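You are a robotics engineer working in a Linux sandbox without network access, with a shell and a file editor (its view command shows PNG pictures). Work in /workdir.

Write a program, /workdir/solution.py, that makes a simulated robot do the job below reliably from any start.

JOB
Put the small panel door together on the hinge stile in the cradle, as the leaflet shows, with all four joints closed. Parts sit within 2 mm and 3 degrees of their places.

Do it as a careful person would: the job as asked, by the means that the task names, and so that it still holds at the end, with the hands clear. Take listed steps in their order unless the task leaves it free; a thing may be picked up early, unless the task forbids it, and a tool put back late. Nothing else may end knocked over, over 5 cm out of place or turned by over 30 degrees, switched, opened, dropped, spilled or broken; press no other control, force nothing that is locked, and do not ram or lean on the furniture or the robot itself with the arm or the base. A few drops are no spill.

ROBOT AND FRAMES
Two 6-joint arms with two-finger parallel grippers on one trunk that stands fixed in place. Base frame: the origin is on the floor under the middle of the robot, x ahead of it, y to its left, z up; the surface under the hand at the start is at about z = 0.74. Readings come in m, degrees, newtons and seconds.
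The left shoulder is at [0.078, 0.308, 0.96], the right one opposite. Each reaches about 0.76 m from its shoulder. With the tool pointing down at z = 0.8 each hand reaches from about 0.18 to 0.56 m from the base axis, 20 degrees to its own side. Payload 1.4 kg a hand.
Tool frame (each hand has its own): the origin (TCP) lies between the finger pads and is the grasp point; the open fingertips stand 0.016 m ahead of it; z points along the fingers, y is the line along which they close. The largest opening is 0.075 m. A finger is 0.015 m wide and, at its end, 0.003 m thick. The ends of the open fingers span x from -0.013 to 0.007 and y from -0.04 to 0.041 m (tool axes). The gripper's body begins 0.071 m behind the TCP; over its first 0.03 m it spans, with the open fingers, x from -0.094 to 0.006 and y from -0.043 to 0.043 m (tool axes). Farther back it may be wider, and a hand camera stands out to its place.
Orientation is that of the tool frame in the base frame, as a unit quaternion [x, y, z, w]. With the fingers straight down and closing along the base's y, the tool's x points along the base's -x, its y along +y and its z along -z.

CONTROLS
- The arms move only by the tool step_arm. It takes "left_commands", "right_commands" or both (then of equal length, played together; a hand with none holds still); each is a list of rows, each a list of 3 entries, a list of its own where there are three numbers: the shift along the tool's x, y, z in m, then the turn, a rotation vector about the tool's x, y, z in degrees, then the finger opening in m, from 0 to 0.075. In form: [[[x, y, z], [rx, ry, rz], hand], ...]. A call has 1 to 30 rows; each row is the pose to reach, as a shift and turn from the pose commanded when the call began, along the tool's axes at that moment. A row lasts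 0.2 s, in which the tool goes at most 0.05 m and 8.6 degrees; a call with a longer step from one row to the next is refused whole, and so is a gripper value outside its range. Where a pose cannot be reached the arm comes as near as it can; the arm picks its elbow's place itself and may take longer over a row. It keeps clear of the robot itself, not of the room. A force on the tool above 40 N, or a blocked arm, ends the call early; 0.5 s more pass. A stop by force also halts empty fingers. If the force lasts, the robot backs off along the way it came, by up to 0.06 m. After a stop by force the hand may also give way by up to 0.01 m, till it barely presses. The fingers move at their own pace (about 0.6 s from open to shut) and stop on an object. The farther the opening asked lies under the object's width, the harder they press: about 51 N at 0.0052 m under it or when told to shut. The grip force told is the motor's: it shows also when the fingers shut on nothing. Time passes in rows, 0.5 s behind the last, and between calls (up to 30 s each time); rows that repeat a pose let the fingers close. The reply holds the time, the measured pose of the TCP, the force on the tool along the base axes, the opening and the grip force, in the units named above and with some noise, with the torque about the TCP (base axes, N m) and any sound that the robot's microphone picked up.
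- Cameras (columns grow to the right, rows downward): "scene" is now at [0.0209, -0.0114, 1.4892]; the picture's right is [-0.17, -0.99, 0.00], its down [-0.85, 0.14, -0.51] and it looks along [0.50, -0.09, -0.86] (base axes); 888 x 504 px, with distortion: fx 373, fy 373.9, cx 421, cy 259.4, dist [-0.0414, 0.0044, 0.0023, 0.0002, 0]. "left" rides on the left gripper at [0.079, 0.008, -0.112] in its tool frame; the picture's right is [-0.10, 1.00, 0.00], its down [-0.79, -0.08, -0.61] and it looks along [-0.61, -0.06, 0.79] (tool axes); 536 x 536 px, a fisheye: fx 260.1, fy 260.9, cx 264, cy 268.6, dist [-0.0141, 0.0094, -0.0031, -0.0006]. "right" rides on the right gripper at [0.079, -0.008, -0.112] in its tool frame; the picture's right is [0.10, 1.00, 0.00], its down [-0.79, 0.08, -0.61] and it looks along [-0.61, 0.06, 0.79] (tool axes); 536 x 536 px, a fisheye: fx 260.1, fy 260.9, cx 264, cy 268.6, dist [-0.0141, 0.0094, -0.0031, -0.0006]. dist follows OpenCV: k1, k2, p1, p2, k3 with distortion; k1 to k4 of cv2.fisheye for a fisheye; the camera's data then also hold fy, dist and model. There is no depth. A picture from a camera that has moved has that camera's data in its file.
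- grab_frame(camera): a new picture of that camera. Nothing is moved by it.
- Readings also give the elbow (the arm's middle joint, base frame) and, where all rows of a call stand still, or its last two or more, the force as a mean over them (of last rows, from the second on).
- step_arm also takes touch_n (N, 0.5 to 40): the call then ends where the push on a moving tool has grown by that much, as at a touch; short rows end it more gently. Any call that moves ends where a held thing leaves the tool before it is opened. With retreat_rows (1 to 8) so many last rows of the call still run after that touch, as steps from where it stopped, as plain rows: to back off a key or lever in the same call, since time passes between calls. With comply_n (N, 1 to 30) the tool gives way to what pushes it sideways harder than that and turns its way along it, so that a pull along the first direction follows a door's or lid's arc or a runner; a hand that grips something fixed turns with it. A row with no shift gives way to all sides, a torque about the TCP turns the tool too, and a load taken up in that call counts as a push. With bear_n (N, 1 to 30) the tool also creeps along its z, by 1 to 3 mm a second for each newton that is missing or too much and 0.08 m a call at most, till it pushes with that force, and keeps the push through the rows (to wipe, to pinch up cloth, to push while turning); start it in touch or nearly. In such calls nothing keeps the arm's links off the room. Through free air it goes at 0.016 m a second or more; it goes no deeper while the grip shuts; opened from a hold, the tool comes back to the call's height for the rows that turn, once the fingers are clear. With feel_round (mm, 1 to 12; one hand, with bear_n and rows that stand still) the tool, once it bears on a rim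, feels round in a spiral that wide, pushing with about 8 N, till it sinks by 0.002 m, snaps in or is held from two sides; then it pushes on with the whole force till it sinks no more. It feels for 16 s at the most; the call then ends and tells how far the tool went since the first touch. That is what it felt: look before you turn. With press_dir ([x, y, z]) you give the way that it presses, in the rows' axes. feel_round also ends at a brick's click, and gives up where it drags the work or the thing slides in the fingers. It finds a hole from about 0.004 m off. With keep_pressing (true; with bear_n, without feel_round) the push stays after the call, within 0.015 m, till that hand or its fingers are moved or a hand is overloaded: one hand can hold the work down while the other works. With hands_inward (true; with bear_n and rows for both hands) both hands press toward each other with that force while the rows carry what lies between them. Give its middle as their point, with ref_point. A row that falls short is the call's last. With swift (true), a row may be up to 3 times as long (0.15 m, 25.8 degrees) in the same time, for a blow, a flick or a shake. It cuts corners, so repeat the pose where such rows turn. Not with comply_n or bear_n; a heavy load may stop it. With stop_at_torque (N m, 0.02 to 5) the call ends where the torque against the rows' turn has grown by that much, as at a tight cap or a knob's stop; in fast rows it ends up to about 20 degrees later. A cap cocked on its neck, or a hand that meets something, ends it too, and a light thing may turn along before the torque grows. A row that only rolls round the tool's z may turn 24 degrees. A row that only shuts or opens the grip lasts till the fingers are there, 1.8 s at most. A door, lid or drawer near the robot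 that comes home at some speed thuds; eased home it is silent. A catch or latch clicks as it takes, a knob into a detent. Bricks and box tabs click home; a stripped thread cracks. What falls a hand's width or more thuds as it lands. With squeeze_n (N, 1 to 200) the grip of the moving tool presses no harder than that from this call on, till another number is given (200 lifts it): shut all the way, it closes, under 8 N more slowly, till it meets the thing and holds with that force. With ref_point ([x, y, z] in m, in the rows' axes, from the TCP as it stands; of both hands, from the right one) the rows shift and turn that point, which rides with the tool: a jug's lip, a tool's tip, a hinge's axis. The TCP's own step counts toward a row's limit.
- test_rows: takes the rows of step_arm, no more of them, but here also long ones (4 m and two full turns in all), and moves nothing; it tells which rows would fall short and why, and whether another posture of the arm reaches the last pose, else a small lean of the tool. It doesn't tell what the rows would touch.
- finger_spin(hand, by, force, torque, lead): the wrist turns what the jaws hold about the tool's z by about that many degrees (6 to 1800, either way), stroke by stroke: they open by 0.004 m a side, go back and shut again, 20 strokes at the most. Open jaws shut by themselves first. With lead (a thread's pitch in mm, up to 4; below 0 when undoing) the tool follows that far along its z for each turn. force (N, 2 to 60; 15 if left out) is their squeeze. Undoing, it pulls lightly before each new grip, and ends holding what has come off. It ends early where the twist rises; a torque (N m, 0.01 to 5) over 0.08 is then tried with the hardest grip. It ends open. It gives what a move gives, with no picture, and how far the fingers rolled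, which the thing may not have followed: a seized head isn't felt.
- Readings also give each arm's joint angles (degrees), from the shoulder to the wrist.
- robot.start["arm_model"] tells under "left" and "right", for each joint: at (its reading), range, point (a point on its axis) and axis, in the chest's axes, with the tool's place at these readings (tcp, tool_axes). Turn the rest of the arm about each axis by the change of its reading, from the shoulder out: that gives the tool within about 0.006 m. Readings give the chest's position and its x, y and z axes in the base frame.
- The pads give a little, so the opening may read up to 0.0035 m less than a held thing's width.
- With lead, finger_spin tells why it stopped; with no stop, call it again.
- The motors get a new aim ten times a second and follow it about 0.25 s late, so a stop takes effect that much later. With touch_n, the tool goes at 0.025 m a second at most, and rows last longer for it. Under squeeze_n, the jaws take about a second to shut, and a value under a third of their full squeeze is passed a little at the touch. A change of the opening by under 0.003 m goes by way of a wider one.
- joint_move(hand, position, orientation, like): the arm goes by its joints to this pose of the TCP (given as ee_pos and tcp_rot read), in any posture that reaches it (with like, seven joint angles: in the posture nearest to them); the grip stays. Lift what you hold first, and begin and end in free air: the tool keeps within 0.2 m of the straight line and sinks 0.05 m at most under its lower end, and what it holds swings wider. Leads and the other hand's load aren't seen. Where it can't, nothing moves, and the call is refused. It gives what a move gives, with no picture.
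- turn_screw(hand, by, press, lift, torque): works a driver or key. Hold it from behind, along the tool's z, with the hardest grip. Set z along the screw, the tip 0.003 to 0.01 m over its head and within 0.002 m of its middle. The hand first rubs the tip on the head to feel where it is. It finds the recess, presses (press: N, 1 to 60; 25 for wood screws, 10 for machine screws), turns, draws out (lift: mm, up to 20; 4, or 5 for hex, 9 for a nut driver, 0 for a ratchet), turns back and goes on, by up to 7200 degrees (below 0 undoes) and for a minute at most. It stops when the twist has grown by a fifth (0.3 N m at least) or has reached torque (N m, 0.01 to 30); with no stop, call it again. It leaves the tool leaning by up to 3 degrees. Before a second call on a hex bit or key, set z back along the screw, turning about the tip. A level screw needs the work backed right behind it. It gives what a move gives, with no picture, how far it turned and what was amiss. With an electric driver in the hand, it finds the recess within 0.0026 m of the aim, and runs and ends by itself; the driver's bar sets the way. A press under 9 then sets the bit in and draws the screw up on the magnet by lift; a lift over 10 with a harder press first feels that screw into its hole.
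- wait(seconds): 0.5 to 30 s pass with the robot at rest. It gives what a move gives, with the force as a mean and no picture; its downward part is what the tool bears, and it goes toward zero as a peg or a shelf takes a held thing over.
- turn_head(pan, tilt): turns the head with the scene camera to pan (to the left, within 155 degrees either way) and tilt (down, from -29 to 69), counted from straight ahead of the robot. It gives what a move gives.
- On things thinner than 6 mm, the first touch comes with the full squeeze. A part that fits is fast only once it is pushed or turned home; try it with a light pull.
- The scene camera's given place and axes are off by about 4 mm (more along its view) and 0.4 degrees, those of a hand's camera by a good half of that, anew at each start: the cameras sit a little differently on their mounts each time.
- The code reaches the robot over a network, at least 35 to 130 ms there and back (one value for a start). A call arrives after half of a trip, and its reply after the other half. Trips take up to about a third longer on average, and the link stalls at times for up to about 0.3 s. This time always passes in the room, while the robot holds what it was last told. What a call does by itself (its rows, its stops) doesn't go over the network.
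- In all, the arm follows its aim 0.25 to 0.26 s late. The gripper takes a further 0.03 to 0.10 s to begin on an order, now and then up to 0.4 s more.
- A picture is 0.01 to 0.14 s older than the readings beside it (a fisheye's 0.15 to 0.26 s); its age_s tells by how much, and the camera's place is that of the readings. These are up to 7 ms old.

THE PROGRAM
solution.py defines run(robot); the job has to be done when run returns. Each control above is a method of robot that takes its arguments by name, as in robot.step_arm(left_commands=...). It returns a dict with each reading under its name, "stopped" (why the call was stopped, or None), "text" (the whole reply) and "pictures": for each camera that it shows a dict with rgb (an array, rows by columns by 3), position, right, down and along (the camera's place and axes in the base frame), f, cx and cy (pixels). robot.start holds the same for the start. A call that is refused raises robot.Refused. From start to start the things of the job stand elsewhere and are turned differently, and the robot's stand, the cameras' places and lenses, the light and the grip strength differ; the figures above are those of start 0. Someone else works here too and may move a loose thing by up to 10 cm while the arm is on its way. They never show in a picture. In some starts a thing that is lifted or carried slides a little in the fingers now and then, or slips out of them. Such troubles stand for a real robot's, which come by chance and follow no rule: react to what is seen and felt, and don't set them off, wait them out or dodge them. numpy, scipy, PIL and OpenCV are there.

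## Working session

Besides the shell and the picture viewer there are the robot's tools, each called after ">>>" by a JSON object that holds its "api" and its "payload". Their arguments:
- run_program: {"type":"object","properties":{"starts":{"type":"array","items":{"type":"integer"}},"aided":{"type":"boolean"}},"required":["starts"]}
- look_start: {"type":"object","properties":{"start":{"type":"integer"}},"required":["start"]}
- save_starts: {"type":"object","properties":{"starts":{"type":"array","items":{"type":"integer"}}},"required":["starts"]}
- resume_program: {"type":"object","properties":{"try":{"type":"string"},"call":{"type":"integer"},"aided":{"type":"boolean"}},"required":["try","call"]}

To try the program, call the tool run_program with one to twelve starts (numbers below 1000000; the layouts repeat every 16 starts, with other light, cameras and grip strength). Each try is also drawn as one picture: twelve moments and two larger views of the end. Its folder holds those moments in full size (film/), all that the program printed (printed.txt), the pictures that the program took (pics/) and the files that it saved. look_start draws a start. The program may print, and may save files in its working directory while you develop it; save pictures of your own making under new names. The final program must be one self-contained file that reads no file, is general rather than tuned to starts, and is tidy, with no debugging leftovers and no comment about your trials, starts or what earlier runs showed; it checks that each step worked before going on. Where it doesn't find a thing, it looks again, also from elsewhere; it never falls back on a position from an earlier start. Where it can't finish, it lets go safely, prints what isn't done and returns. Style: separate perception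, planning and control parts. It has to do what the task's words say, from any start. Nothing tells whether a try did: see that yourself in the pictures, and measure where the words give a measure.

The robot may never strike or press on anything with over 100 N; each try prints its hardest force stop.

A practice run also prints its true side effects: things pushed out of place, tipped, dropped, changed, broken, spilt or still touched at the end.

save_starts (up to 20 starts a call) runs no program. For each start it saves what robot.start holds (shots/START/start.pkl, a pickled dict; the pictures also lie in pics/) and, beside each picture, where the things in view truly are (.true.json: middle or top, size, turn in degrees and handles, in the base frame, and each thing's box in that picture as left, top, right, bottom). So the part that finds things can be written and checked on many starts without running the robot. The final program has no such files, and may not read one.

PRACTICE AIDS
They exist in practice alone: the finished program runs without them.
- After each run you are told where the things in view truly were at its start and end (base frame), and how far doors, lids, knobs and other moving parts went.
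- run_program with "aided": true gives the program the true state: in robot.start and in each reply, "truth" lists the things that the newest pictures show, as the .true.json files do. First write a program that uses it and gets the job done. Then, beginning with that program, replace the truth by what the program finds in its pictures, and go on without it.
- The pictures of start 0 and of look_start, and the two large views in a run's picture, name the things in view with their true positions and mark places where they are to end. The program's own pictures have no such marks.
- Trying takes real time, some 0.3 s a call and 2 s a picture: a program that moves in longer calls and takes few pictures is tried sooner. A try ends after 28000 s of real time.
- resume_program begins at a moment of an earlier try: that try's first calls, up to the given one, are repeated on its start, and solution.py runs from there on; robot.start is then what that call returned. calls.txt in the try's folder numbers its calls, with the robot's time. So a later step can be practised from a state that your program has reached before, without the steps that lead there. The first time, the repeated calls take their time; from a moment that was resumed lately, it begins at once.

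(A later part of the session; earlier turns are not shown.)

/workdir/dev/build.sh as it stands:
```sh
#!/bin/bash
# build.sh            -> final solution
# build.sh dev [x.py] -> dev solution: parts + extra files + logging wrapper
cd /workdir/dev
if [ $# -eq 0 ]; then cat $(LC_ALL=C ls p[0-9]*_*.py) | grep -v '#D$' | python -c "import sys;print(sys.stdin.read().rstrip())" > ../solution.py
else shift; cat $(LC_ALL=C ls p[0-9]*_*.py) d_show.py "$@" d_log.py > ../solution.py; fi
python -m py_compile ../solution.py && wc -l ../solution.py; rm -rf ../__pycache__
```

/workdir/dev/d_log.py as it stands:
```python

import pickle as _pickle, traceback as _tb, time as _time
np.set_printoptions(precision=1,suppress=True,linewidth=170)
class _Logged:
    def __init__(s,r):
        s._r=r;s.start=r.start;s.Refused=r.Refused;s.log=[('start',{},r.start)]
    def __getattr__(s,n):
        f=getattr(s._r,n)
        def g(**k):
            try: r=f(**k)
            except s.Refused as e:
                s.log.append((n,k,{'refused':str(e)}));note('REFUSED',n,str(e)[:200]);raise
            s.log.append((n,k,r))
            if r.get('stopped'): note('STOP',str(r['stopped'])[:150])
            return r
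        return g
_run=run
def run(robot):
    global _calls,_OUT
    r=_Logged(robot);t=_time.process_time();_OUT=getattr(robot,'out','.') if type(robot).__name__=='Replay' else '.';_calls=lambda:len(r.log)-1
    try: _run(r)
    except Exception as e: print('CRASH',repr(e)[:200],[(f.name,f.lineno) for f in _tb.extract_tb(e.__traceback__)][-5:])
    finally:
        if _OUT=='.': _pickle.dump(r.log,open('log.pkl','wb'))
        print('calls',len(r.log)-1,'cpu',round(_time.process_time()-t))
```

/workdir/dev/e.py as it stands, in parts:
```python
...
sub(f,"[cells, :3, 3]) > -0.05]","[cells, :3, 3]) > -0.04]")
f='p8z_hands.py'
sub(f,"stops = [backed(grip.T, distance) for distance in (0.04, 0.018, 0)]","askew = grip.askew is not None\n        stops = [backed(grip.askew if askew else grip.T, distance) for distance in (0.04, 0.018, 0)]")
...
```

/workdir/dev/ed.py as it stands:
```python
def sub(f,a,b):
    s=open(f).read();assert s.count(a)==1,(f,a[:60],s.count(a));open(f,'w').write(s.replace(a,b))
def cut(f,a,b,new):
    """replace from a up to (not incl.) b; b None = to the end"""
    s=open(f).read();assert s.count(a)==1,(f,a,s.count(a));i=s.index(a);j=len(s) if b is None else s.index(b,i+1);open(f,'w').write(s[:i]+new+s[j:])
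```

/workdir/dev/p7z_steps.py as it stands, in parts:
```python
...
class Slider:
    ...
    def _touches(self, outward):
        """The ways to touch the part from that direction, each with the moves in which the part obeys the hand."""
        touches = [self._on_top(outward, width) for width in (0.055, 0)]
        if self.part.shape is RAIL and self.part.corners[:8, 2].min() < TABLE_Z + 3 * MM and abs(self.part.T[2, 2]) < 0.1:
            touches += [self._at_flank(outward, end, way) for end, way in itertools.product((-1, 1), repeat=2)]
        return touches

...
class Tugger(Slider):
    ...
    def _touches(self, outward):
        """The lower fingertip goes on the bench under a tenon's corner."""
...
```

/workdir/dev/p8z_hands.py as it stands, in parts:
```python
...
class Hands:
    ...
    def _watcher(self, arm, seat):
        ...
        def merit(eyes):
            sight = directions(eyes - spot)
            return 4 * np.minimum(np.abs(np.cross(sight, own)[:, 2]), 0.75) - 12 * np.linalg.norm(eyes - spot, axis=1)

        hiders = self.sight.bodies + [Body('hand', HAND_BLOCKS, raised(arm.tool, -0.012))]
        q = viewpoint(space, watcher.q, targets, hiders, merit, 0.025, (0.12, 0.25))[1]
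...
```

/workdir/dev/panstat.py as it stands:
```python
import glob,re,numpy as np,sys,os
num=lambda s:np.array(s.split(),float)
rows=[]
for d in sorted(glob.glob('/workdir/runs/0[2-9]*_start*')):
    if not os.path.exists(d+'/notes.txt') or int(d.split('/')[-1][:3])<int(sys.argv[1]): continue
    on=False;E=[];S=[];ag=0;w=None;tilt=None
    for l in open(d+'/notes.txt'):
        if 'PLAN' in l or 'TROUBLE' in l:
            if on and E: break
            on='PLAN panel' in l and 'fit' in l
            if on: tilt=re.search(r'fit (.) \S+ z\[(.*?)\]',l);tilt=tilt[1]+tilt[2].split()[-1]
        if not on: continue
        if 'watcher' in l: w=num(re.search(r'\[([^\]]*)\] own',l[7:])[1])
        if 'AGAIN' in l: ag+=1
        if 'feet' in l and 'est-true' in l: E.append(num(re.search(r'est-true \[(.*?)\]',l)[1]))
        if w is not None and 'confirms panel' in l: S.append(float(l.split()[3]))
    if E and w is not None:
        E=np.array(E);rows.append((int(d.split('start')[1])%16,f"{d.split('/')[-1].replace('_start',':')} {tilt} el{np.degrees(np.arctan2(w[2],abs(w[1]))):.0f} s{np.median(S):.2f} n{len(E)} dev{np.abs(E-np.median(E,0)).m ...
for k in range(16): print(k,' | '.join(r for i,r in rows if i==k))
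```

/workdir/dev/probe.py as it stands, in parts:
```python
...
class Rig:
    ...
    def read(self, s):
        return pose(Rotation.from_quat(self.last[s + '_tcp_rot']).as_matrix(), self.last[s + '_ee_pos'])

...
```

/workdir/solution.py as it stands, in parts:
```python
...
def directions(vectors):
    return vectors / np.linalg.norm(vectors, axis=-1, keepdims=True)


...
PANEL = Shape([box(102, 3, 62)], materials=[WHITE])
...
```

```bash
cd /workdir/dev && sed -n 291,560p p7z_steps.py
```

```text
        return taking - 2 if self.flat else np.maximum(self._onward(places), taking - 2)

    def _direct(self, takes):
        best = NO_PLAN
        for side, merit in takes.items():
            total = merit + self.fits[side][0]
            i = total.argmax()
            if total[i] > best.merit:
                best = Plan(total[i], [self._take(side, i), self.fits[side][1][i]])
        return best

    def _relay(self, takes, dead_end):
        """Puts the part down where it can be taken with a better grip; dead_end is the merit of a place where it can't."""
        places, best = self._resting_places(), NO_PLAN
        onward = np.maximum(self._onward(places), dead_end - 10 * np.linalg.norm(places[:, :2, 3] - [0.4, 0.2], axis=1))
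        for side, merit in takes.items():
            chosen = self.grips.shortlist(merit + self.grips.firmness)
            if len(chosen) and len(places):
                lay, release = self._ease(side, places, chosen)
                total = (merit + self.grips.firmness)[chosen] + lay + onward[:, None] - self.DETOUR
                k, j = np.unravel_index(total.argmax(), total.shape)
                if total[k, j] > best.merit:
                    best = Plan(total[k, j], [self._take(side, chosen[j]),
                                              ('fit', side, Seat.at_rest(self.part.shape, places[k]), places[k], 0, release[k, j])])
        return best

    def _hand_over(self, takes, giver, taker):
        """Passes the part through the air to the other hand, which fits it."""
        grips, merit, count = self.grips, takes[giver], 1200
        first, second = grips.shortlist(merit + grips.firmness, 2), grips.shortlist(self.fits[taker][0], 2)
        if not len(first) or not len(second):
            return NO_PLAN
        centres, radii = hand_balls(0.05)
        room = np.array([gaps(place(grips.poses[second], centres), radii, apply(grips.poses[i], centres), radii) for i in first])
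        pairs = np.where(room > 22 * MM, 30 * np.minimum(room - 0.04, 0), -np.inf) + (merit + grips.firmness)[first, None] + self.fits[taker][0][second]
        rows, columns = np.unravel_index(np.argsort(-pairs, axis=None)[:min(np.isfinite(pairs).sum(), 300)], pairs.shape)
        if not len(rows):
            return NO_PLAN
        picks = RANDOM.integers(len(rows), size=20 * count)
        first, second, merits = first[rows[picks]], second[columns[picks]], pairs[rows[picks], columns[picks]] - self.DETOUR
        places = np.tile(np.eye(4), (len(picks), 1, 1))
        places[:, :3, :3] = Rotation.random(len(picks), random_state=RANDOM).as_matrix()
        places[:, :3, 3] = RANDOM.uniform([0.06, -0.12, 0.9], [0.17, 0.12, 1.1], (len(picks), 3)) + self.bench.overhang(0 * UP) * EX
        both = [(self.calibrations[side], places @ grips.poses[chosen], grips.widths[chosen]) for side, chosen in ((giver, first), (taker, second))]
        usable = np.flatnonzero(np.min([c.room(tools) for c, tools, _ in both], 0) > 8)[:count]
        usable = usable[self.room(places[usable]) > 0.04]
        merits = merits[usable] + sum(ease(c, self.bench, self.bodies, tools[usable], widths[usable], 0.01)[0] for c, tools, widths in both)
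        for k, total in sorted(zip(usable, merits), key=lambda item: -item[1])[:60]:
            (centres, radii), (other, other_radii) = (Space(c, None, [], 0.05).balls(c.joints(tools[k:k + 1])) for c, tools, _ in both)
            if gaps(centres, radii, other[0], other_radii)[0] > 22 * MM:
                i, j = first[k], second[k]
                return Plan(total, [self._take(giver, i), ('hand_over', giver, places[k], self._grip(j, grips.widths[j] + 0.028)),
                                    self.fits[taker][1][j]])
        return NO_PLAN

    def put_down(self, rise):
        """Any way to leave the part somewhere; if it is not in a hand yet, it is first lifted by so much."""
        self.rise = rise
        takes = {side: self._takes(side) for side in self.calibrations}
        plans = [self._relay(takes, -20)]
        if not plans[0].steps:
            seats = [Seat.at_rest(self.part.shape, T) for T in self._resting_places()[-12:]]
            self.fits = {side: self._fits(side, seats) for side in self.calibrations}
            plans += [self._hand_over(takes, *sides) for sides in itertools.permutations(self.calibrations)]
        return max(plans, key=lambda plan: plan.merit).steps[self.holder is not None:]

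    def plan(self):
        takes = {side: self._takes(side) for side in self.calibrations}
        plans = [self._direct(takes)]
        if self.rise and plans[0].merit < -2:
            plans.append(self._relay(takes, -5))
        if self.rise and max(plan.merit for plan in plans) < -3:
            plans += [self._hand_over(takes, *sides) for sides in itertools.permutations(self.calibrations)]
        best = max(plans, key=lambda plan: plan.merit)
        if self.holder is None and self.rise and (max(merit.max() for merit in takes.values()) < -0.8 or not best.steps):
            methods = [Slider, Tugger] if self.part.shape is RAIL and abs(self.part.T[2, 1]) > 0.99 else [Slider]
            for method, brushing in itertools.product(methods, (0, 8 * MM, 18 * MM)):
                best = method(self, brushing).improve(best)
                if best.steps:
                    break
        return Plan(best.merit, best.steps[self.holder is not None:])


class Slider:
    """Plans how to slide a lying part with the fingertips to where it can be taken, on a grid of shifts and turns."""

    STEP, COST = np.array([0.015, 0.015, 15 * DEG]), np.array([2.5, 2.5, 0.7])
    TILTS = (0, -20, -32, -39, -43)  # Tilted farther, the fingers touch with their smooth backs instead of their pads.
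    CURVATURE, PIVOT = 4, 0.06  # How tightly a dragged part turns, in rad/m, and how far from its middle a pushed rail swings.

    def __init__(self, planner, brushing):
        """brushing is how far the part may have to give way to things that it passes; with it, its very ends may be touched too."""
        self.planner, self.part, self.brushing = planner, planner.part, brushing
        self.ends = [end * (self.part.shape.bounds[1].max() - 6 * MM) for end in (-1, 1) if brushing]
        self.size = np.array([37, 57, 15] if self.part.shape is RAIL else [61, 121, 1])  # The longer parts don't turn under two fingertips.
        self.moves = (np.indices(self.size).reshape(3, -1).T - self.size // 2) * self.STEP
        self.places, self.shifts, self.here = self._moved(self.moves), np.linalg.norm(self.moves[:, :2], axis=1), len(self.moves) // 2
        self.least_room = np.clip(planner.room(self.part.T[None], brushing)[0] - MM, -5 * MM, 0 if brushing else 6 * MM)

    def _moved(self, moves):
        return spun(np.tile(self.part.T, (len(moves), 1, 1)), moves[:, 2], moves * [1, 1, 0])

    def _ways(self, hands, moves, lead, shares):
        """Tool poses for each move, each of the hands on the part and each share of the move; a hand turns lead times as far as the part."""
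        tools, turns = (np.stack([self._moved(times * share * moves) for share in shares], 1)[:, None] @ hands[:, None] for times in (1, lead))
        tools[..., :3, :3] = turns[..., :3, :3]
        return tools

    def _space(self, side, width):
        return Space(self.planner.calibrations[side], self.planner.bench, self.planner.bodies, width)

    def _top(self, offset):
        """The point of the part's upper face at a level offset from its middle."""
        column = self.part.T[:3, 3] + offset + np.outer(np.arange(0.06, -0.06, -0.5 * MM), UP)
        return column[np.argmax(self.part.distance(column) < 0)]

    def _clear(self):
        """For each place, whether the part lies free and safe on the bench there."""
        clear = self.planner.bench.inside(self.places[:, :3, 3]) > (0.008 if self.part.shape is PANEL else 0.045)
        clear[clear] = self.planner.room(self.places[clear], self.brushing) > self.least_room
        return clear

    def _passable(self):
        """For each place, whether it is clear and a fingertip can get at the part there."""
        cells, half, top = np.flatnonzero(self._clear()), self.part.shape.blocks[0, 1], self._top(0 * UP)[2]
        passable = np.zeros(len(self.places), bool)
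        for along, tilt, side in itertools.product([0, 0.6 * half.max(), -0.6 * half.max()] + self.ends, (-43, -30, -10), SIDES):
            cells = cells[~passable[cells]]
            spots = place(self.places[cells], along * np.eye(3)[[half.argmax()]])[:, 0] * [1, 1, 0]
            headings = np.arctan2(spots[:, 1] - 0.3 * SIDES[side], spots[:, 0] - 0.06)
            tools = spun(np.tile(np.eye(4), (len(cells), 1, 1)), headings, spots) @ touching((top + 2 * MM) * UP, EY, 0, tilt)
            _, room, gap = self._space(side, 0).rate(tools)
            passable[cells] = (room > 1) & (gap > 5 * MM)
        return passable

    def _spread(self, values, passable):
        """For each place, the best of the values less the cost of sliding to where it holds."""
        costs = np.linalg.norm(np.moveaxis(np.indices((3, 3, 3)) - 1, 0, -1) * self.STEP * self.COST, axis=-1)
        values = np.maximum(values, -99).reshape(self.size)
        for _ in range(self.size.max() + 15):
            values = np.where(passable.reshape(self.size), ndimage.grey_dilation(values, structure=-costs, mode='nearest'), -99)
        return values.ravel()

    def _values(self):
        """For each place, the merit of having the part there: to take it, or to slide it on."""
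        passable = self._passable()
        passable[self.here] = True
        cost = -self._spread(np.where(np.arange(len(passable)) == self.here, 0.0, -99), passable)
        cells = np.flatnonzero(cost < 50)
        if self.part.shape is PANEL:
            cells = cells[self.planner.bench.overhang(self.places[cells, :3, 3]) > -0.04]
        cells = cells[np.argsort(RANDOM.exponential(size=len(cells)) * np.exp(4 * cost[cells]))[:2000 if self.part.shape is RAIL else 400]]
        worth = np.full(len(passable), -np.inf)
        worth[[*cells, self.here]] = self.planner.worth(self.places[[*cells, self.here]])
        cells = cells[np.isfinite(worth[cells])]
        for share in (0.65, 1.15):  # A place is worth less if a slide has to hit it exactly.
            worth[cells] -= 0.4 * np.clip(worth[cells] - self.planner.worth(self._moved(share * self.moves[cells])), 0, self.planner.DETOUR)
        return worth, self._spread(worth, passable)

    def _touches(self, outward):
        """The ways to touch the part from that direction, each with the moves in which the part obeys the hand."""
        touches = [self._on_top(outward, width) for width in (0.055, 0)]
        if self.part.shape is RAIL and self.part.corners[:8, 2].min() < TABLE_Z + 3 * MM and abs(self.part.T[2, 2]) < 0.1:
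            touches += [self._at_flank(outward, end, way) for end, way in itertools.product((-1, 1), repeat=2)]
        return touches

    def _on_top(self, outward, width):
        """The open or shut fingertips bear on the part's top. It turns only while it slides under two of them, and half as far as they do."""
        T, half = self.part.T, self.part.shape.blocks[0, 1]
        axis = unit(T[:3, half.argmax()] * [1, 1, 0])
        across = np.cross(axis, UP) * np.sign(np.cross(axis, UP) @ outward + 1e-9)
        breadth, length = np.abs(across @ T[:3, :3]) @ half, 0.8 * half.max() - 0.47 * width
        spots = [along * length * axis - near * max(breadth - 0.014, 0) * across for along in (0, -1, 1) for near in (0, 0.7, 1.15)]
        spots += [end * axis for end in self.ends if not width]
        skews = (0,) if breadth < 0.02 else (0, -20, 20) if breadth < 0.04 else range(-75, 76, 30)
        turns = ([(np.cross(UP, across), skew, roll) for skew in skews for roll in (0, 180)] if width else
                 [(np.cross(UP, outward), 0, roll) for roll in (0, -45, 45, -75, 75, -105, 105)])
        choices = [(spot, turn, tilt) for spot, turn, tilt in itertools.product(map(self._top, spots), turns, self.TILTS)
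                   if abs(turn[2]) in (0, 45, 180) or tilt >= -20]
        tools = np.array([touching(spot, rot(UP * skew * DEG) @ y, roll, tilt) for spot, (y, skew, roll), tilt in choices])
        off_middle = np.array([np.linalg.norm((choice[0] - T[:3, 3])[:2]) for choice in choices]) / half.max()
        least = 0.06 if breadth < 0.02 else 0  # On its edge, a part only rocks under a short push.
        obeyed = (self.shifts > least) & (self.shifts < (0.2 if width else 0.14)) & (np.abs(self.moves[:, 2]) <= self.CURVATURE * (width > 0) * self.shifts)
        return Touch('drag', width, tools, 0.5 * off_middle if width else 0.6 + off_middle, obeyed, lead=2)

    def _at_flank(self, outward, end, way):
        """The shut fingertips push one end of a rail sideways, so that it swings that way about its other end."""
        T, pivot, (centres, radii), tools = self.part.T, -end * self.PIVOT * UP, hand_balls(0), []
        push, spot = way * end * unit(np.cross(UP, T[:3, 2])), [*apply(T, end * 0.04 * UP)[:2], TABLE_Z + 8 * MM]
        for skew, roll, tilt in itertools.product((0, -20, 20, -40, 40), (0, -45, 45, -90, 90), (*self.TILTS, -52)):
            tool = touching(spot, rot(UP * skew * DEG) @ np.cross(UP, outward), roll, tilt)
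            starts = np.array([shifted(tool, -distance * push) for distance in np.arange(0.015, 0.09, 2 * MM)])
            tools += list(starts[(self.part.distance(place(starts, centres)) - radii).min(1) > 5 * MM][:1])
        drift = np.linalg.norm(place(self.places, pivot[None])[:, 0] - apply(T, pivot), axis=1)
        return Touch('push', 0, np.array(tools), np.zeros(len(tools)), (drift < 0.011) & (way * self.moves[:, 2] > 0), lead=0)

    def _slide(self, side, touch, values):
        """The best single slide with this touch."""
        planner, width = self.planner, touch.width
        _, room, gap = self._space(side, width).rate(np.concatenate([touch.tools, raised(touch.tools, 0.02)]))
        distrust = planner.distrust(side, touch.tools)
        usable = ((room > 1) & (gap > 5 * MM)).reshape(2, -1).all(0) & (distrust < 5)
        hands, drawbacks = inv(self.part.T) @ touch.tools[usable], (touch.drawbacks + 2.5 * distrust)[usable]
        cells = np.flatnonzero(touch.obeyed & np.isfinite(values))
        cells = cells[np.argsort(-values[cells])[:2500]]
        cells = cells[planner.calibrations[side].room(self._ways(hands, self.moves[cells], touch.lead, [1])).max((1, 2), initial=0) > 1]
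        if not len(cells):
            return NO_PLAN
        shares = np.linspace(0, 1, 9)
        room = np.min([planner.room(self._moved(share * self.moves[cells]), self.brushing) for share in shares], 0)
        cells = cells[room > self.least_room][:250]
        tools = self._ways(hands, self.moves[cells], touch.lead, shares)
        room = planner.calibrations[side].room(np.concatenate([tools, raised(tools[:, :, -1:], 0.02)], 2)).min(-1)
        supported = planner.bench.inside(tools[:, :, -1, :3, 3]) > 0.3 * width
        comfort = np.where((room > 1) & supported, np.sqrt(np.clip(room / 12, 0, 1)) - 1 - drawbacks, -np.inf)
        choice = np.argsort(-comfort - RANDOM.uniform(0, 0.3, comfort.shape), axis=1)[:, :8]
        tools, comfort = tools[np.arange(len(cells))[:, None], choice], np.take_along_axis(comfort, choice, 1)
        comfort[self._space(side, width).rate(tools.reshape(-1, 4, 4))[2].reshape(tools.shape[:3]).min(-1, initial=1) < 5 * MM] = -np.inf
        if not np.isfinite(comfort).any():
            return NO_PLAN
        total = values[cells, None] + 0.4 * comfort - planner.DETOUR
        k, j = np.unravel_index(total.argmax(), total.shape)
        return Plan(total[k, j], [(touch.action, side, tools[k, j], width, self.moves[cells[k]])])

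    def improve(self, plan):
        """A slide, if that leads to something better than the plan."""
        if self.part.corners[:, 2].max() > TABLE_Z + 0.075:
            return plan
        worth, prospects = self._values()
        costs = np.linalg.norm(self.moves * self.COST, axis=1)
        nearer = prospects > max(prospects[self.here] + 0.03, -50)
        values = np.maximum(worth - costs, np.where(nearer, prospects - self.planner.DETOUR - 0.3 * costs, -np.inf))
        values[self.here] = -np.inf
        outward = {side: unit((self.part.T[:3, 3] - [0.06, 0.3 * s, 0]) * [1, 1, 0]) for side, s in SIDES.items()}
        slide = max((self._slide(side, touch, values) for side in SIDES for touch in self._touches(outward[side])), key=lambda option: option.merit)
        return slide if slide.merit > max(plan.merit, worth[self.here] if plan.steps else -np.inf) else plan


class Tugger(Slider):
    """Plans how to draw a rail that lies flat nearer by a tenon, which a low hand with one finger above the other reaches from farther off."""

    WIDTH, SLOPE, BITES = 0.017, 27 * DEG, (11 * MM, 8 * MM)

    def _passable(self):
        return self._clear()

    def _touches(self, outward):
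        """The lower fingertip goes on the bench under a tenon's corner."""
        T, tenon, tools, drawbacks = self.part.T, self.part.shape.blocks[1, 1], [], []
        for end, flank, skew, bite in itertools.product((-1, 1), (-1, 1), np.arange(0, 91, 7.5) * DEG, self.BITES):
            heading = unit(T[:3, :3] @ [-flank * np.cos(skew), 0, -end * np.sin(skew)] * [1, 1, 0])
            aside = unit(T[:3, :3] @ [flank * np.sin(skew), 0, -end * np.cos(skew)] * [1, 1, 0])
            spot = apply(T, tenon * [flank, 0, end]) + bite * heading + 6 * MM * np.cos(2 * skew) * aside
            upper = np.sign(np.cross(UP, heading) @ aside)
            tip = frame([*spot[:2], TABLE_Z], heading - np.tan(self.SLOPE) * UP, upper * UP)
            tools.append(tip @ pose(None, [0, upper * (self.WIDTH / 2 + 3 * MM), -0.016]))
            drawbacks.append(0.5 * np.sin(2 * skew) + 150 * (self.BITES[0] - bite))
        return [Touch('tug', self.WIDTH, np.array(tools), np.array(drawbacks), self.shifts < 0.2)]
```

```bash
cd /workdir/dev && ./build.sh && cd .. && awk 'length>160{print FILENAME": "FNR": "length}' solution.py; python -m pyflakes solution.py 2>&1 | head; grep -n -E "note\(|snap\(|checkpoint|tru\(|truth|dbg|open\(|pickle|JOB" solution.py; python - <<'E'
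import ast,collections,re
src=open('/workdir/solution.py').read()
t=ast.parse(src)
words=collections.Counter(re.findall(r'[A-Za-z_][A-Za-z_0-9]*',src))
for n in ast.walk(t):
    if isinstance(n,(ast.FunctionDef,ast.ClassDef)):
        if words[n.name]<2: print('unused def',n.name)
    if isinstance(n,ast.FunctionDef):
        loads={m.id for m in ast.walk(n) if isinstance(m,ast.Name) and isinstance(m.ctx,ast.Load)}
        for m in ast.walk(n):
            if isinstance(m,ast.Name) and isinstance(m.ctx,ast.Store) and m.id not in loads and m.id!='_': print('unused local',n.name,m.id,m.lineno)
        for a in n.args.args:
            if a.arg not in loads and a.arg not in('self','cls'): print('unused arg',n.name,a.arg,n.lineno)
stores={m.attr for m in ast.walk(t) if isinstance(m,ast.Attribute) and isinstance(m.ctx,ast.Store)}
loads={m.attr for m in ast.walk(t) if isinstance(m,ast.Attribute) and isinstance(m.ctx,ast.Load)}
print('attrs',stores-loads)
names={m.id for m in ast.walk(t) if isinstance(m,ast.Name) and isinstance(m.ctx,ast.Store)}
print('names',[n for n in names if words[n]<2])
E
cd dev; python panstat.py 29
```

```text
2671 ../solution.py
python3.13: No module named pyflakes
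1968:        self._note(robot.start)
1971:    def _note(self, reply):
2000:            self._note(self.robot.joint_move(hand=self.side, position=T[:3, 3].tolist(),
2023:            self._note(reply)
unused def __len__
unused arg _touches outward 1942
attrs set()
names []
0 041:272 r-6 el-3 s0.46 n12 dev2 ag0 | 044:288 r-6 el-0 s0.45 n12 dev1 ag0 | 048:304 r-6 el4 s0.41 n14 dev1 ag0
1 031:177 r-3 el8 s0.33 n18 dev4 ag1 | 041:273 r-3 el11 s0.39 n10 dev1 ag0 | 044:289 r-3 el18 s0.38 n12 dev2 ag0
2 041:274 r-6 el5 s0.43 n10 dev4 ag0 | 044:290 r-6 el5 s0.39 n17 dev2 ag0
3 030:163 l-3 el20 s0.34 n13 dev5 ag0 | 041:275 r-3 el25 s0.42 n20 dev14 ag0 | 044:291 r-3 el26 s0.39 n11 dev1 ag0
4 031:180 l0 el5 s0.31 n13 dev4 ag0 | 034:260 l0 el6 s0.26 n13 dev1 ag0 | 041:276 l-1 el8 s0.31 n12 dev1 ag0 | 046:292 l-1 el19 s0.32 n18 dev1 ag0 | 048:308 l0 el27 s0.25 n31 dev22 ag3 | 048:324 l-1 el18 s0.29 n9 dev2 ag0 | 048:340 l-1 el21 s0.31 n35 dev7 ag3 | 048:356 l0 el-0 s0.28 n22 dev5 ag1
5 031:181 r-5 el2 s0.35 n11 dev1 ag0 | 044:293 r-4 el13 s0.43 n11 dev1 ag0
6 044:294 r-4 el10 s0.46 n15 dev3 ag0
7 031:183 l-4 el10 s0.33 n16 dev1 ag0 | 035:263 l-4 el7 s0.36 n12 dev1 ag0 | 041:279 l-4 el14 s0.32 n10 dev3 ag0 | 042:263 l-4 el1 s0.38 n9 dev1 ag0 | 044:295 r-4 el-2 s0.33 n10 dev2 ag0 | 048:311 l-4 el21 s0.37 n8 dev2 ag0
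8 031:216 r-5 el2 s0.38 n16 dev2 ag0 | 041:280 r-5 el0 s0.47 n15 dev2 ag0 | 044:296 r-6 el12 s0.41 n11 dev1 ag0
9 035:185 l-1 el1 s0.31 n11 dev1 ag0 | 041:281 l-3 el4 s0.37 n12 dev4 ag0 | 043:185 l-1 el12 s0.32 n12 dev1 ag0 | 044:297 l-3 el-1 s0.30 n9 dev1 ag0 | 048:313 r-4 el13 s0.42 n8 dev1 ag0
10 030:170 l-5 el9 s0.36 n12 dev1 ag0 | 031:186 r-5 el9 s0.46 n10 dev2 ag0 | 032:218 r-6 el-0 s0.40 n26 dev2 ag0 | 032:234 l-4 el12 s0.28 n8 dev1 ag0 | 032:250 r-5 el-3 s0.40 n12 dev3 ag0 | 041:282 r-5 el-2 s0.35 n10 dev1 ag0 | 044:298 r-5 el21 s0.43 n19 dev1 ag0 | 048:314 r-6 el7 s0.39 n17 dev2 ag0 | 048:330 r-5 el17 s0.47 n12 dev1 ag0
11 031:187 l-3 el2 s0.32 n12 dev1 ag0 | 044:299 l-3 el-1 s0.28 n11 dev2 ag0
12 030:172 l-1 el23 s0.33 n12 dev1 ag0 | 031:188 l-1 el7 s0.34 n12 dev2 ag0 | 031:204 l-1 el-3 s0.25 n12 dev5 ag0 | 032:220 l-1 el5 s0.30 n14 dev4 ag0 | 041:284 l-1 el3 s0.35 n10 dev1 ag0 | 048:300 l-1 el-1 s0.29 n11 dev1 ag0
13 
14 041:286 r-5 el2 s0.38 n10 dev1 ag0 | 048:302 r-5 el17 s0.42 n22 dev2 ag0
15 031:191 r-4 el21 s0.46 n14 dev2 ag0 | 041:287 r-4 el3 s0.37 n9 dev1 ag0 | 048:303 r-4 el26 s0.46 n13 dev2 ag0
```

```bash
cd /workdir/dev && python - <<'E'
from ed import *
sub('p8z_hands.py','''            sight = directions(eyes - spot)
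            return 4 * np.minimum(np.abs(np.cross(sight, own)[:, 2]), 0.75) - 12 * np.linalg.norm(eyes - spot, axis=1)
''','''            sight = directions(eyes - spot)
            steep = np.maximum(sight[:, 2] - 0.2, 0) * (arm.load.shape is PANEL)  # From above, the pale panel merges with the leaflet.
            return 4 * np.minimum(np.abs(np.cross(sight, own)[:, 2]), 0.75) - 12 * np.linalg.norm(eyes - spot, axis=1) - 4 * steep
''')
sub('p7z_steps.py','''    def _touches(self, outward):
        """The lower fingertip''','''    def _touches(self, _outward):
        """The lower fingertip''')
E
./build.sh && mkdir -p bak/f4 && cp p[0-9]*_*.py ../solution.py bak/f4/
```

```text
2672 ../solution.py
```

>>> {"api": "run_program", "payload": {"starts": [368,369,370,371,372,373,375,377,378,380,382,383], "aided": false}}

```text
start 368: the program ran to its end; ended at 666 s after 305 calls; force stops 0; side effects: none; picture: runs/049_start368/film.png
truly, at the start (base frame, m): door rail middle [0.655, 0.076, 0.749], turned 155.0 degrees; door rail middle [0.364, 0.401, 0.749], turned 28.0 degrees; plywood panel middle [0.542, -0.384, 0.81], turned -14.0 degrees; plain stile middle [0.523, -0.462, 0.78], turned -14.0 degrees; hinge stile middle [0.5, -0.11, 0.774], turned -90.0 degrees; rail rest middle [0.471, 0.221, 0.755], turned -114.0 degrees; panel rest middle [0.533, -0.423, 0.755], turned -14.0 degrees
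truly, at the end (base frame, m): door rail middle [0.5, 0.007, 0.852], turned -90.0 degrees; door rail middle [0.5, -0.228, 0.852], turned 90.0 degrees; plywood panel middle [0.5, -0.11, 0.851], turned 90.0 degrees; plain stile middle [0.5, -0.11, 0.929], turned 90.0 degrees; panel rest middle [0.533, -0.423, 0.755], turned -14.0 degrees; rail rest middle [0.471, 0.221, 0.755], turned -114.0 degrees
The door is together and its joints are closed.

start 369: the program ran to its end; ended at 756 s after 334 calls; force stops 0; side effects: none; picture: runs/049_start369/film.png
truly, at the start (base frame, m): door rail middle [0.545, 0.22, 0.782], turned -16.0 degrees; door rail middle [0.438, 0.007, 0.749], turned -20.0 degrees; plywood panel middle [0.544, -0.199, 0.81], turned -6.0 degrees; plain stile middle [0.535, -0.278, 0.78], turned -6.0 degrees; hinge stile middle [0.55, 0.039, 0.774], turned -90.0 degrees; panel rest middle [0.54, -0.238, 0.755], turned -6.0 degrees; rail rest middle [0.54, 0.33, 0.755], turned -90.0 degrees
truly, at the end (base frame, m): door rail middle [0.55, 0.158, 0.852], turned -90.0 degrees; door rail middle [0.55, -0.077, 0.852], turned 90.0 degrees; plywood panel middle [0.55, 0.04, 0.851], turned 90.0 degrees; plain stile middle [0.55, 0.041, 0.929], turned 90.0 degrees; rail rest middle [0.54, 0.33, 0.755], turned -90.0 degrees
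Setback: the rail 2 has slipped out of the left hand.
Setback: the panel is not where it was put.
The door is together and its joints are closed.

start 370: the program ran to its end; ended at 624 s after 284 calls; force stops 0; side effects: none; picture: runs/049_start370/film.png
truly, at the start (base frame, m): door rail middle [0.385, -0.033, 0.749], turned -155.0 degrees; door rail middle [0.383, 0.143, 0.749], turned 64.0 degrees; plywood panel middle [0.507, -0.312, 0.81], turned -5.0 degrees; plain stile middle [0.5, -0.392, 0.78], turned -5.0 degrees; hinge stile middle [0.5, -0.06, 0.774], turned -90.0 degrees; panel rest middle [0.504, -0.352, 0.755], turned -5.0 degrees; rail rest middle [0.49, 0.23, 0.755], turned -90.0 degrees
truly, at the end (base frame, m): door rail middle [0.5, 0.057, 0.852], turned -90.0 degrees; door rail middle [0.5, -0.178, 0.852], turned 90.0 degrees; plywood panel middle [0.5, -0.061, 0.851], turned 90.0 degrees; plain stile middle [0.5, -0.06, 0.929], turned 90.0 degrees; panel rest middle [0.504, -0.352, 0.755], turned -5.0 degrees
The door is together and its joints are closed.

start 371: the program ran to its end; ended at 802 s after 345 calls; force stops 0; side effects: none; picture: runs/049_start371/film.png
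truly, at the start (base frame, m): door rail middle [0.444, 0.265, 0.749], turned 42.0 degrees; door rail middle [0.618, 0.142, 0.817], turned 143.0 degrees; plywood panel middle [0.482, -0.287, 0.81], turned 7.0 degrees; plain stile middle [0.493, -0.366, 0.78], turned 7.0 degrees; panel rest middle [0.488, -0.326, 0.755], turned 7.0 degrees; hinge stile middle [0.55, -0.01, 0.774], turned -90.0 degrees; rail rest middle [0.577, 0.269, 0.755], turned -91.0 degrees
truly, at the end (base frame, m): door rail middle [0.55, 0.107, 0.852], turned -90.0 degrees; door rail middle [0.55, -0.128, 0.852], turned 90.0 degrees; plywood panel middle [0.55, -0.011, 0.851], turned 90.0 degrees; plain stile middle [0.55, -0.011, 0.929], turned 90.0 degrees; panel rest middle [0.488, -0.326, 0.755], turned 7.0 degrees
Setback: the rail 1 has slipped out of the left hand.
The door is together and its joints are closed.

start 372: the program ran to its end; ended at 1351 s after 630 calls; force stops 0; side effects: none; picture: runs/049_start372/film.png
truly, at the start (base frame, m): door rail middle [0.68, -0.057, 0.749], turned -164.0 degrees; door rail middle [0.556, 0.144, 0.749], turned -101.0 degrees; plywood panel middle [0.516, -0.326, 0.81], turned -14.0 degrees; plain stile middle [0.496, -0.403, 0.78], turned -14.0 degrees; rail rest middle [0.54, 0.23, 0.755], turned -90.0 degrees; panel rest middle [0.506, -0.364, 0.755], turned -14.0 degrees
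truly, at the end (base frame, m): door rail middle [0.55, -0.178, 0.852], turned 90.0 degrees; door rail middle [0.55, 0.057, 0.852], turned -90.0 degrees; plywood panel middle [0.55, -0.061, 0.851], turned -90.0 degrees; plain stile middle [0.55, -0.06, 0.929], turned 90.0 degrees; panel rest middle [0.506, -0.364, 0.755], turned -15.0 degrees
Setback: the stile does not go in.
The door is together and its joints are closed.

start 373: the program ran to its end; ended at 632 s after 290 calls; force stops 0; side effects: none; picture: runs/049_start373/film.png
truly, at the start (base frame, m): door rail middle [0.48, 0.299, 0.749], turned 85.0 degrees; door rail middle [0.34, 0.187, 0.749], turned 172.0 degrees; plywood panel middle [0.584, -0.18, 0.81], turned -10.0 degrees; plain stile middle [0.571, -0.259, 0.78], turned -10.0 degrees; hinge stile middle [0.5, 0.09, 0.774], turned -90.0 degrees; rail rest middle [0.49, 0.38, 0.755], turned -90.0 degrees
truly, at the end (base frame, m): door rail middle [0.5, -0.028, 0.852], turned 90.0 degrees; door rail middle [0.5, 0.207, 0.852], turned -90.0 degrees; plywood panel middle [0.5, 0.09, 0.851], turned 90.0 degrees; plain stile middle [0.5, 0.089, 0.929], turned 90.0 degrees; rail rest middle [0.49, 0.38, 0.755], turned -90.0 degrees
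The door is together and its joints are closed.

start 375: the program ran to its end; ended at 627 s after 290 calls; force stops 0; side effects: none; picture: runs/049_start375/film.png
truly, at the start (base frame, m): door rail middle [0.382, 0.115, 0.749], turned 53.0 degrees; door rail middle [0.661, 0.22, 0.749], turned 169.0 degrees; plywood panel middle [0.453, -0.293, 0.81], turned -24.0 degrees; plain stile middle [0.421, -0.367, 0.78], turned -24.0 degrees; panel rest middle [0.437, -0.33, 0.755], turned -24.0 degrees; rail rest middle [0.49, 0.23, 0.755], turned -90.0 degrees
truly, at the end (base frame, m): door rail middle [0.5, -0.178, 0.852], turned 90.0 degrees; door rail middle [0.5, 0.057, 0.852], turned -90.0 degrees; plywood panel middle [0.5, -0.06, 0.851], turned -90.0 degrees; plain stile middle [0.5, -0.06, 0.929], turned 90.0 degrees; panel rest middle [0.437, -0.33, 0.755], turned -24.0 degrees
The door is together and its joints are closed.

start 377: the program ran to its end; ended at 828 s after 374 calls; force stops 0; side effects: none; picture: runs/049_start377/film.png
truly, at the start (base frame, m): door rail middle [0.732, 0.352, 0.749], turned -160.0 degrees; door rail middle [0.445, 0.149, 0.749], turned 15.0 degrees; plywood panel middle [0.466, -0.186, 0.81], turned 5.0 degrees; plain stile middle [0.473, -0.266, 0.78], turned 5.0 degrees; rail rest middle [0.473, 0.313, 0.755], turned -78.0 degrees; panel rest middle [0.47, -0.226, 0.755], turned 5.0 degrees
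truly, at the end (base frame, m): door rail middle [0.55, -0.079, 0.852], turned 90.0 degrees; door rail middle [0.55, 0.157, 0.852], turned -90.0 degrees; plywood panel middle [0.55, 0.038, 0.851], turned 90.0 degrees; plain stile middle [0.55, 0.039, 0.929], turned 90.0 degrees; rail rest middle [0.473, 0.313, 0.755], turned -78.0 degrees; panel rest middle [0.469, -0.226, 0.755], turned 5.0 degrees
Setback: the rail 2 has slipped out of the left hand.
Setback: the rail 1 has slipped out of the left hand.
The door is together and its joints are closed.

start 378: the program ran to its end; ended at 735 s after 319 calls; force stops 0; side effects: none; picture: runs/049_start378/film.png
truly, at the start (base frame, m): door rail middle [0.604, 0.14, 0.762], turned 67.0 degrees; door rail middle [0.373, -0.05, 0.749], turned -128.0 degrees; plywood panel middle [0.522, -0.281, 0.81], turned -22.0 degrees; plain stile middle [0.492, -0.355, 0.78], turned -22.0 degrees; hinge stile middle [0.5, -0.01, 0.774], turned -90.0 degrees; panel rest middle [0.507, -0.318, 0.755], turned -22.0 degrees; rail rest middle [0.534, 0.3, 0.755], turned -87.0 degrees
truly, at the end (base frame, m): door rail middle [0.5, -0.128, 0.852], turned 90.0 degrees; door rail middle [0.5, 0.107, 0.852], turned -90.0 degrees; plywood panel middle [0.5, -0.01, 0.851], turned 90.0 degrees; plain stile middle [0.5, -0.01, 0.929], turned 90.0 degrees; panel rest middle [0.507, -0.318, 0.755], turned -22.0 degrees
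The door is together and its joints are closed.

start 380: the program ran to its end; ended at 911 s after 423 calls; force stops 0; side effects: none; picture: runs/049_start380/film.png
truly, at the start (base frame, m): door rail middle [0.46, 0.025, 0.749], turned 152.0 degrees; door rail middle [0.67, -0.09, 0.774], turned 99.0 degrees; plywood panel middle [0.51, -0.36, 0.81], turned 28.0 degrees; plain stile middle [0.548, -0.43, 0.78], turned 28.0 degrees; rail rest middle [0.59, 0.23, 0.755], turned -90.0 degrees; panel rest middle [0.529, -0.395, 0.755], turned 28.0 degrees
truly, at the end (base frame, m): door rail middle [0.6, -0.178, 0.852], turned 90.0 degrees; door rail middle [0.6, 0.057, 0.852], turned -90.0 degrees; plywood panel middle [0.6, -0.06, 0.851], turned 90.0 degrees; plain stile middle [0.6, -0.06, 0.929], turned 90.0 degrees; panel rest middle [0.529, -0.394, 0.755], turned 28.0 degrees
Setback: the right arm cannot reach.
The door is together and its joints are closed.

start 382: the program ran to its end; ended at 1000 s after 444 calls; force stops 0; side effects: none; picture: runs/049_start382/film.png
truly, at the start (base frame, m): door rail middle [0.4, 0.299, 0.762], turned 29.0 degrees; door rail middle [0.384, 0.207, 0.749], turned 8.0 degrees; plywood panel middle [0.434, -0.19, 0.81], turned 12.0 degrees; plain stile middle [0.45, -0.268, 0.78], turned 12.0 degrees; hinge stile middle [0.5, 0.09, 0.774], turned -90.0 degrees; panel rest middle [0.442, -0.229, 0.755], turned 12.0 degrees; rail rest middle [0.49, 0.38, 0.755], turned -90.0 degrees
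truly, at the end (base frame, m): door rail middle [0.5, 0.207, 0.852], turned -90.0 degrees; door rail middle [0.5, -0.028, 0.852], turned 90.0 degrees; plywood panel middle [0.5, 0.089, 0.851], turned -90.0 degrees; plain stile middle [0.5, 0.089, 0.929], turned 90.0 degrees; rail rest middle [0.49, 0.38, 0.755], turned -90.0 degrees; panel rest middle [0.442, -0.229, 0.755], turned 12.0 degrees
Setback: the left arm cannot reach.
Setback: the panel has slipped out of the right hand.
Setback: the panel has slipped out of the right hand.
Setback: the left arm was stopped: stopped in row 2 (left hand): the held thing left the tool; the commanded pose is now the measured one.
The door is together and its joints are closed.

start 383: the program ran to its end; ended at 799 s after 366 calls; force stops 0; side effects: none; picture: runs/049_start383/film.png
truly, at the start (base frame, m): door rail middle [0.388, 0.199, 0.749], turned 44.0 degrees; door rail middle [0.632, 0.486, 0.749], turned 3.0 degrees; plywood panel middle [0.466, -0.203, 0.81], turned 23.0 degrees; plain stile middle [0.498, -0.276, 0.78], turned 23.0 degrees; hinge stile middle [0.5, 0.09, 0.774], turned -90.0 degrees; panel rest middle [0.482, -0.239, 0.755], turned 23.0 degrees; rail rest middle [0.49, 0.38, 0.755], turned -90.0 degrees
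truly, at the end (base frame, m): door rail middle [0.5, -0.028, 0.852], turned 90.0 degrees; door rail middle [0.5, 0.207, 0.852], turned -90.0 degrees; plywood panel middle [0.5, 0.09, 0.851], turned 90.0 degrees; plain stile middle [0.5, 0.089, 0.929], turned 90.0 degrees; rail rest middle [0.49, 0.38, 0.755], turned -90.0 degrees; panel rest middle [0.482, -0.239, 0.755], turned 23.0 degrees
Setback: the rail 2 has slipped out of the left hand.
Setback: the stile is not as it should be in the hand.
The door is together and its joints are closed.
```

View /workdir/runs/049_start382/film.png

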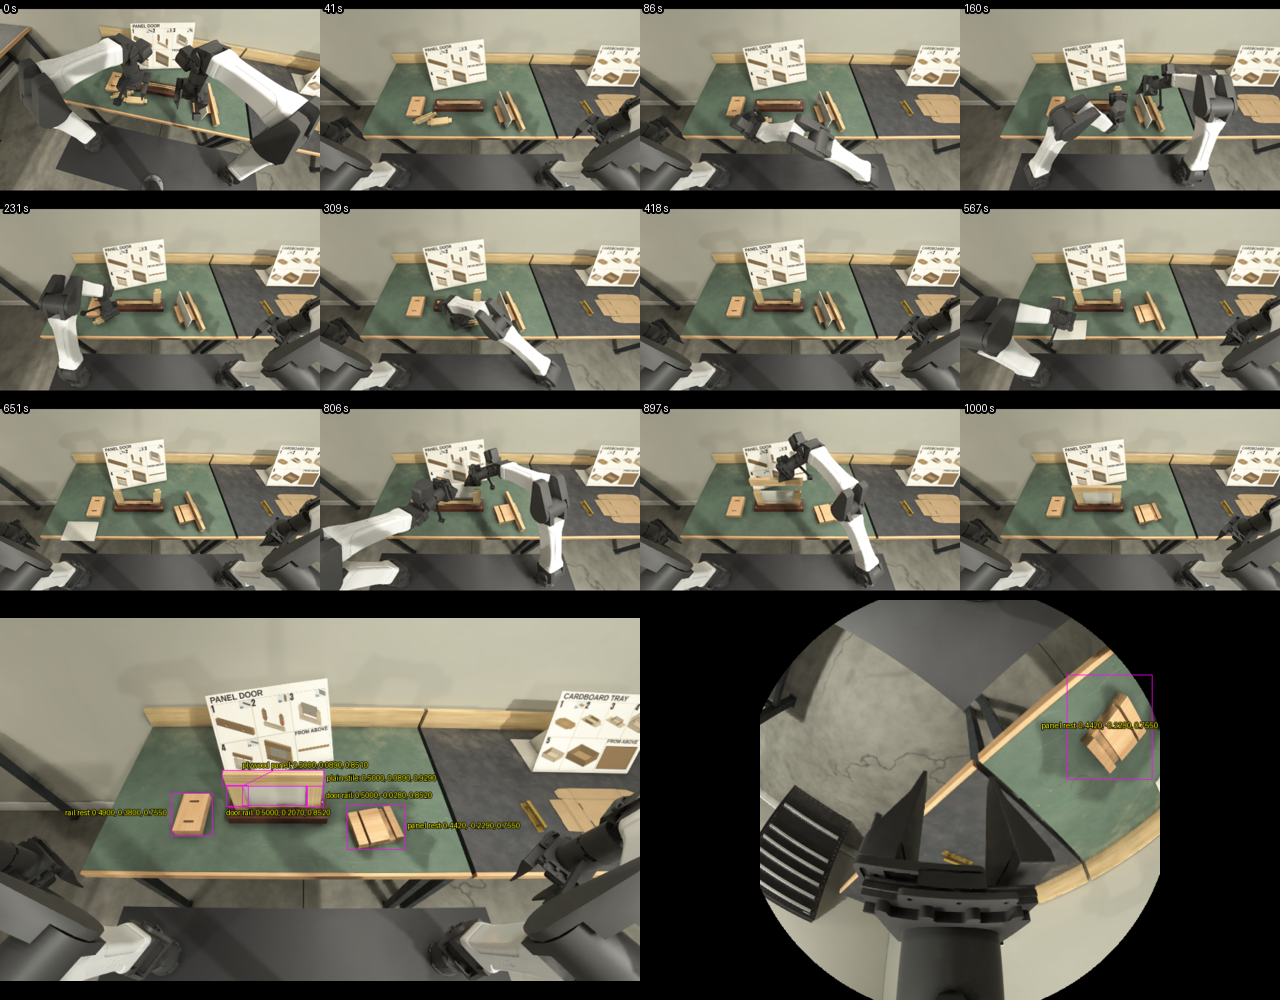

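```bash
cd /workdir; ls runs/049_start382 runs/049_start382/film; cat runs/049_start382/printed.txt; grep -n -i -E "stopped|left the tool" runs/049_start382/calls.txt | head; head -c 1500 runs/049_start382/calls.txt
```

```text
runs/049_start382:
calls.txt
film
film.png
pics
printed.txt
solution.py

runs/049_start382/film:
00_0s.png
01_41s.png
02_86s.png
03_160s.png
04_231s.png
05_309s.png
06_418s.png
07_567s.png
08_651s.png
09_806s.png
10_897s.png
11_1000s.png
Setback: the left arm cannot reach.
Setback: the panel has slipped out of the right hand.
Setback: the panel has slipped out of the right hand.
Setback: the left arm was stopped: stopped in row 2 (left hand): the held thing left the tool; the commanded pose is now the measured one.
The door is together and its joints are closed.
1 0.8 s joint_move
2 3.5 s step_arm
3 4.3 s joint_move
4 7.8 s step_arm
5 9.0 s turn_head
6 9.2 s grab_frame
7 19.6 s step_arm
8 20.4 s step_arm
9 23.6 s step_arm
10 23.7 s grab_frame
11 26.0 s step_arm
12 29.0 s step_arm
13 29.1 s grab_frame
14 31.6 s step_arm
15 34.6 s step_arm
16 34.8 s grab_frame
17 41.4 s step_arm
18 47.2 s step_arm
19 50.3 s step_arm
20 50.4 s grab_frame
21 52.9 s step_arm
22 55.9 s step_arm
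23 56.1 s grab_frame
24 58.7 s step_arm
25 61.8 s step_arm
26 61.9 s grab_frame
27 67.3 s step_arm
28 74.0 s step_arm
29 75.0 s step_arm
30 78.1 s step_arm
31 78.2 s grab_frame
32 85.5 s step_arm
33 86.6 s step_arm
34 89.6 s step_arm
35 89.8 s grab_frame
36 97.9 s step_arm
37 101.0 s step_arm
38 102.2 s step_arm
39 107.9 s step_arm
40 110.9 s step_arm
41 111.0 s grab_frame
42 114.9 s step_arm
43 115.0 s grab_frame
44 118.8 s step_arm
45 121.8 s step_arm
46 122.0 s grab_frame
47 125.2 s step_arm
48 128.2 s step_arm
49 129.7 s step_arm
50 133.5 s step_arm
51 133.7 s grab_frame
52 140.2 s step_arm
53 143.3 s step_arm
54 146.3 s step_arm
55 151.3 s step_arm
56 154.4 s step_arm
57 154.5 s grab_frame
58 154.7 s grab_frame
59 159.6 s step_arm
60 162.6 s step_arm
61 162.7 s grab_frame
62 162.9 s grab_frame
63 166.5 s step_arm
64 166.7 s grab_frame
65 166.8 s grab_frame
66 173.2 s step_arm
67 175.5 s step_arm
68 175.6 s grab_frame
69 175.8 s grab_frame
70 178.9 s step_arm
71 179.0 s grab_frame
72 179.2 s grab_frame
73 182.9 s step_arm
74 183.0 s grab_frame
75 183.2 s grab_fr# notes (dev)
```

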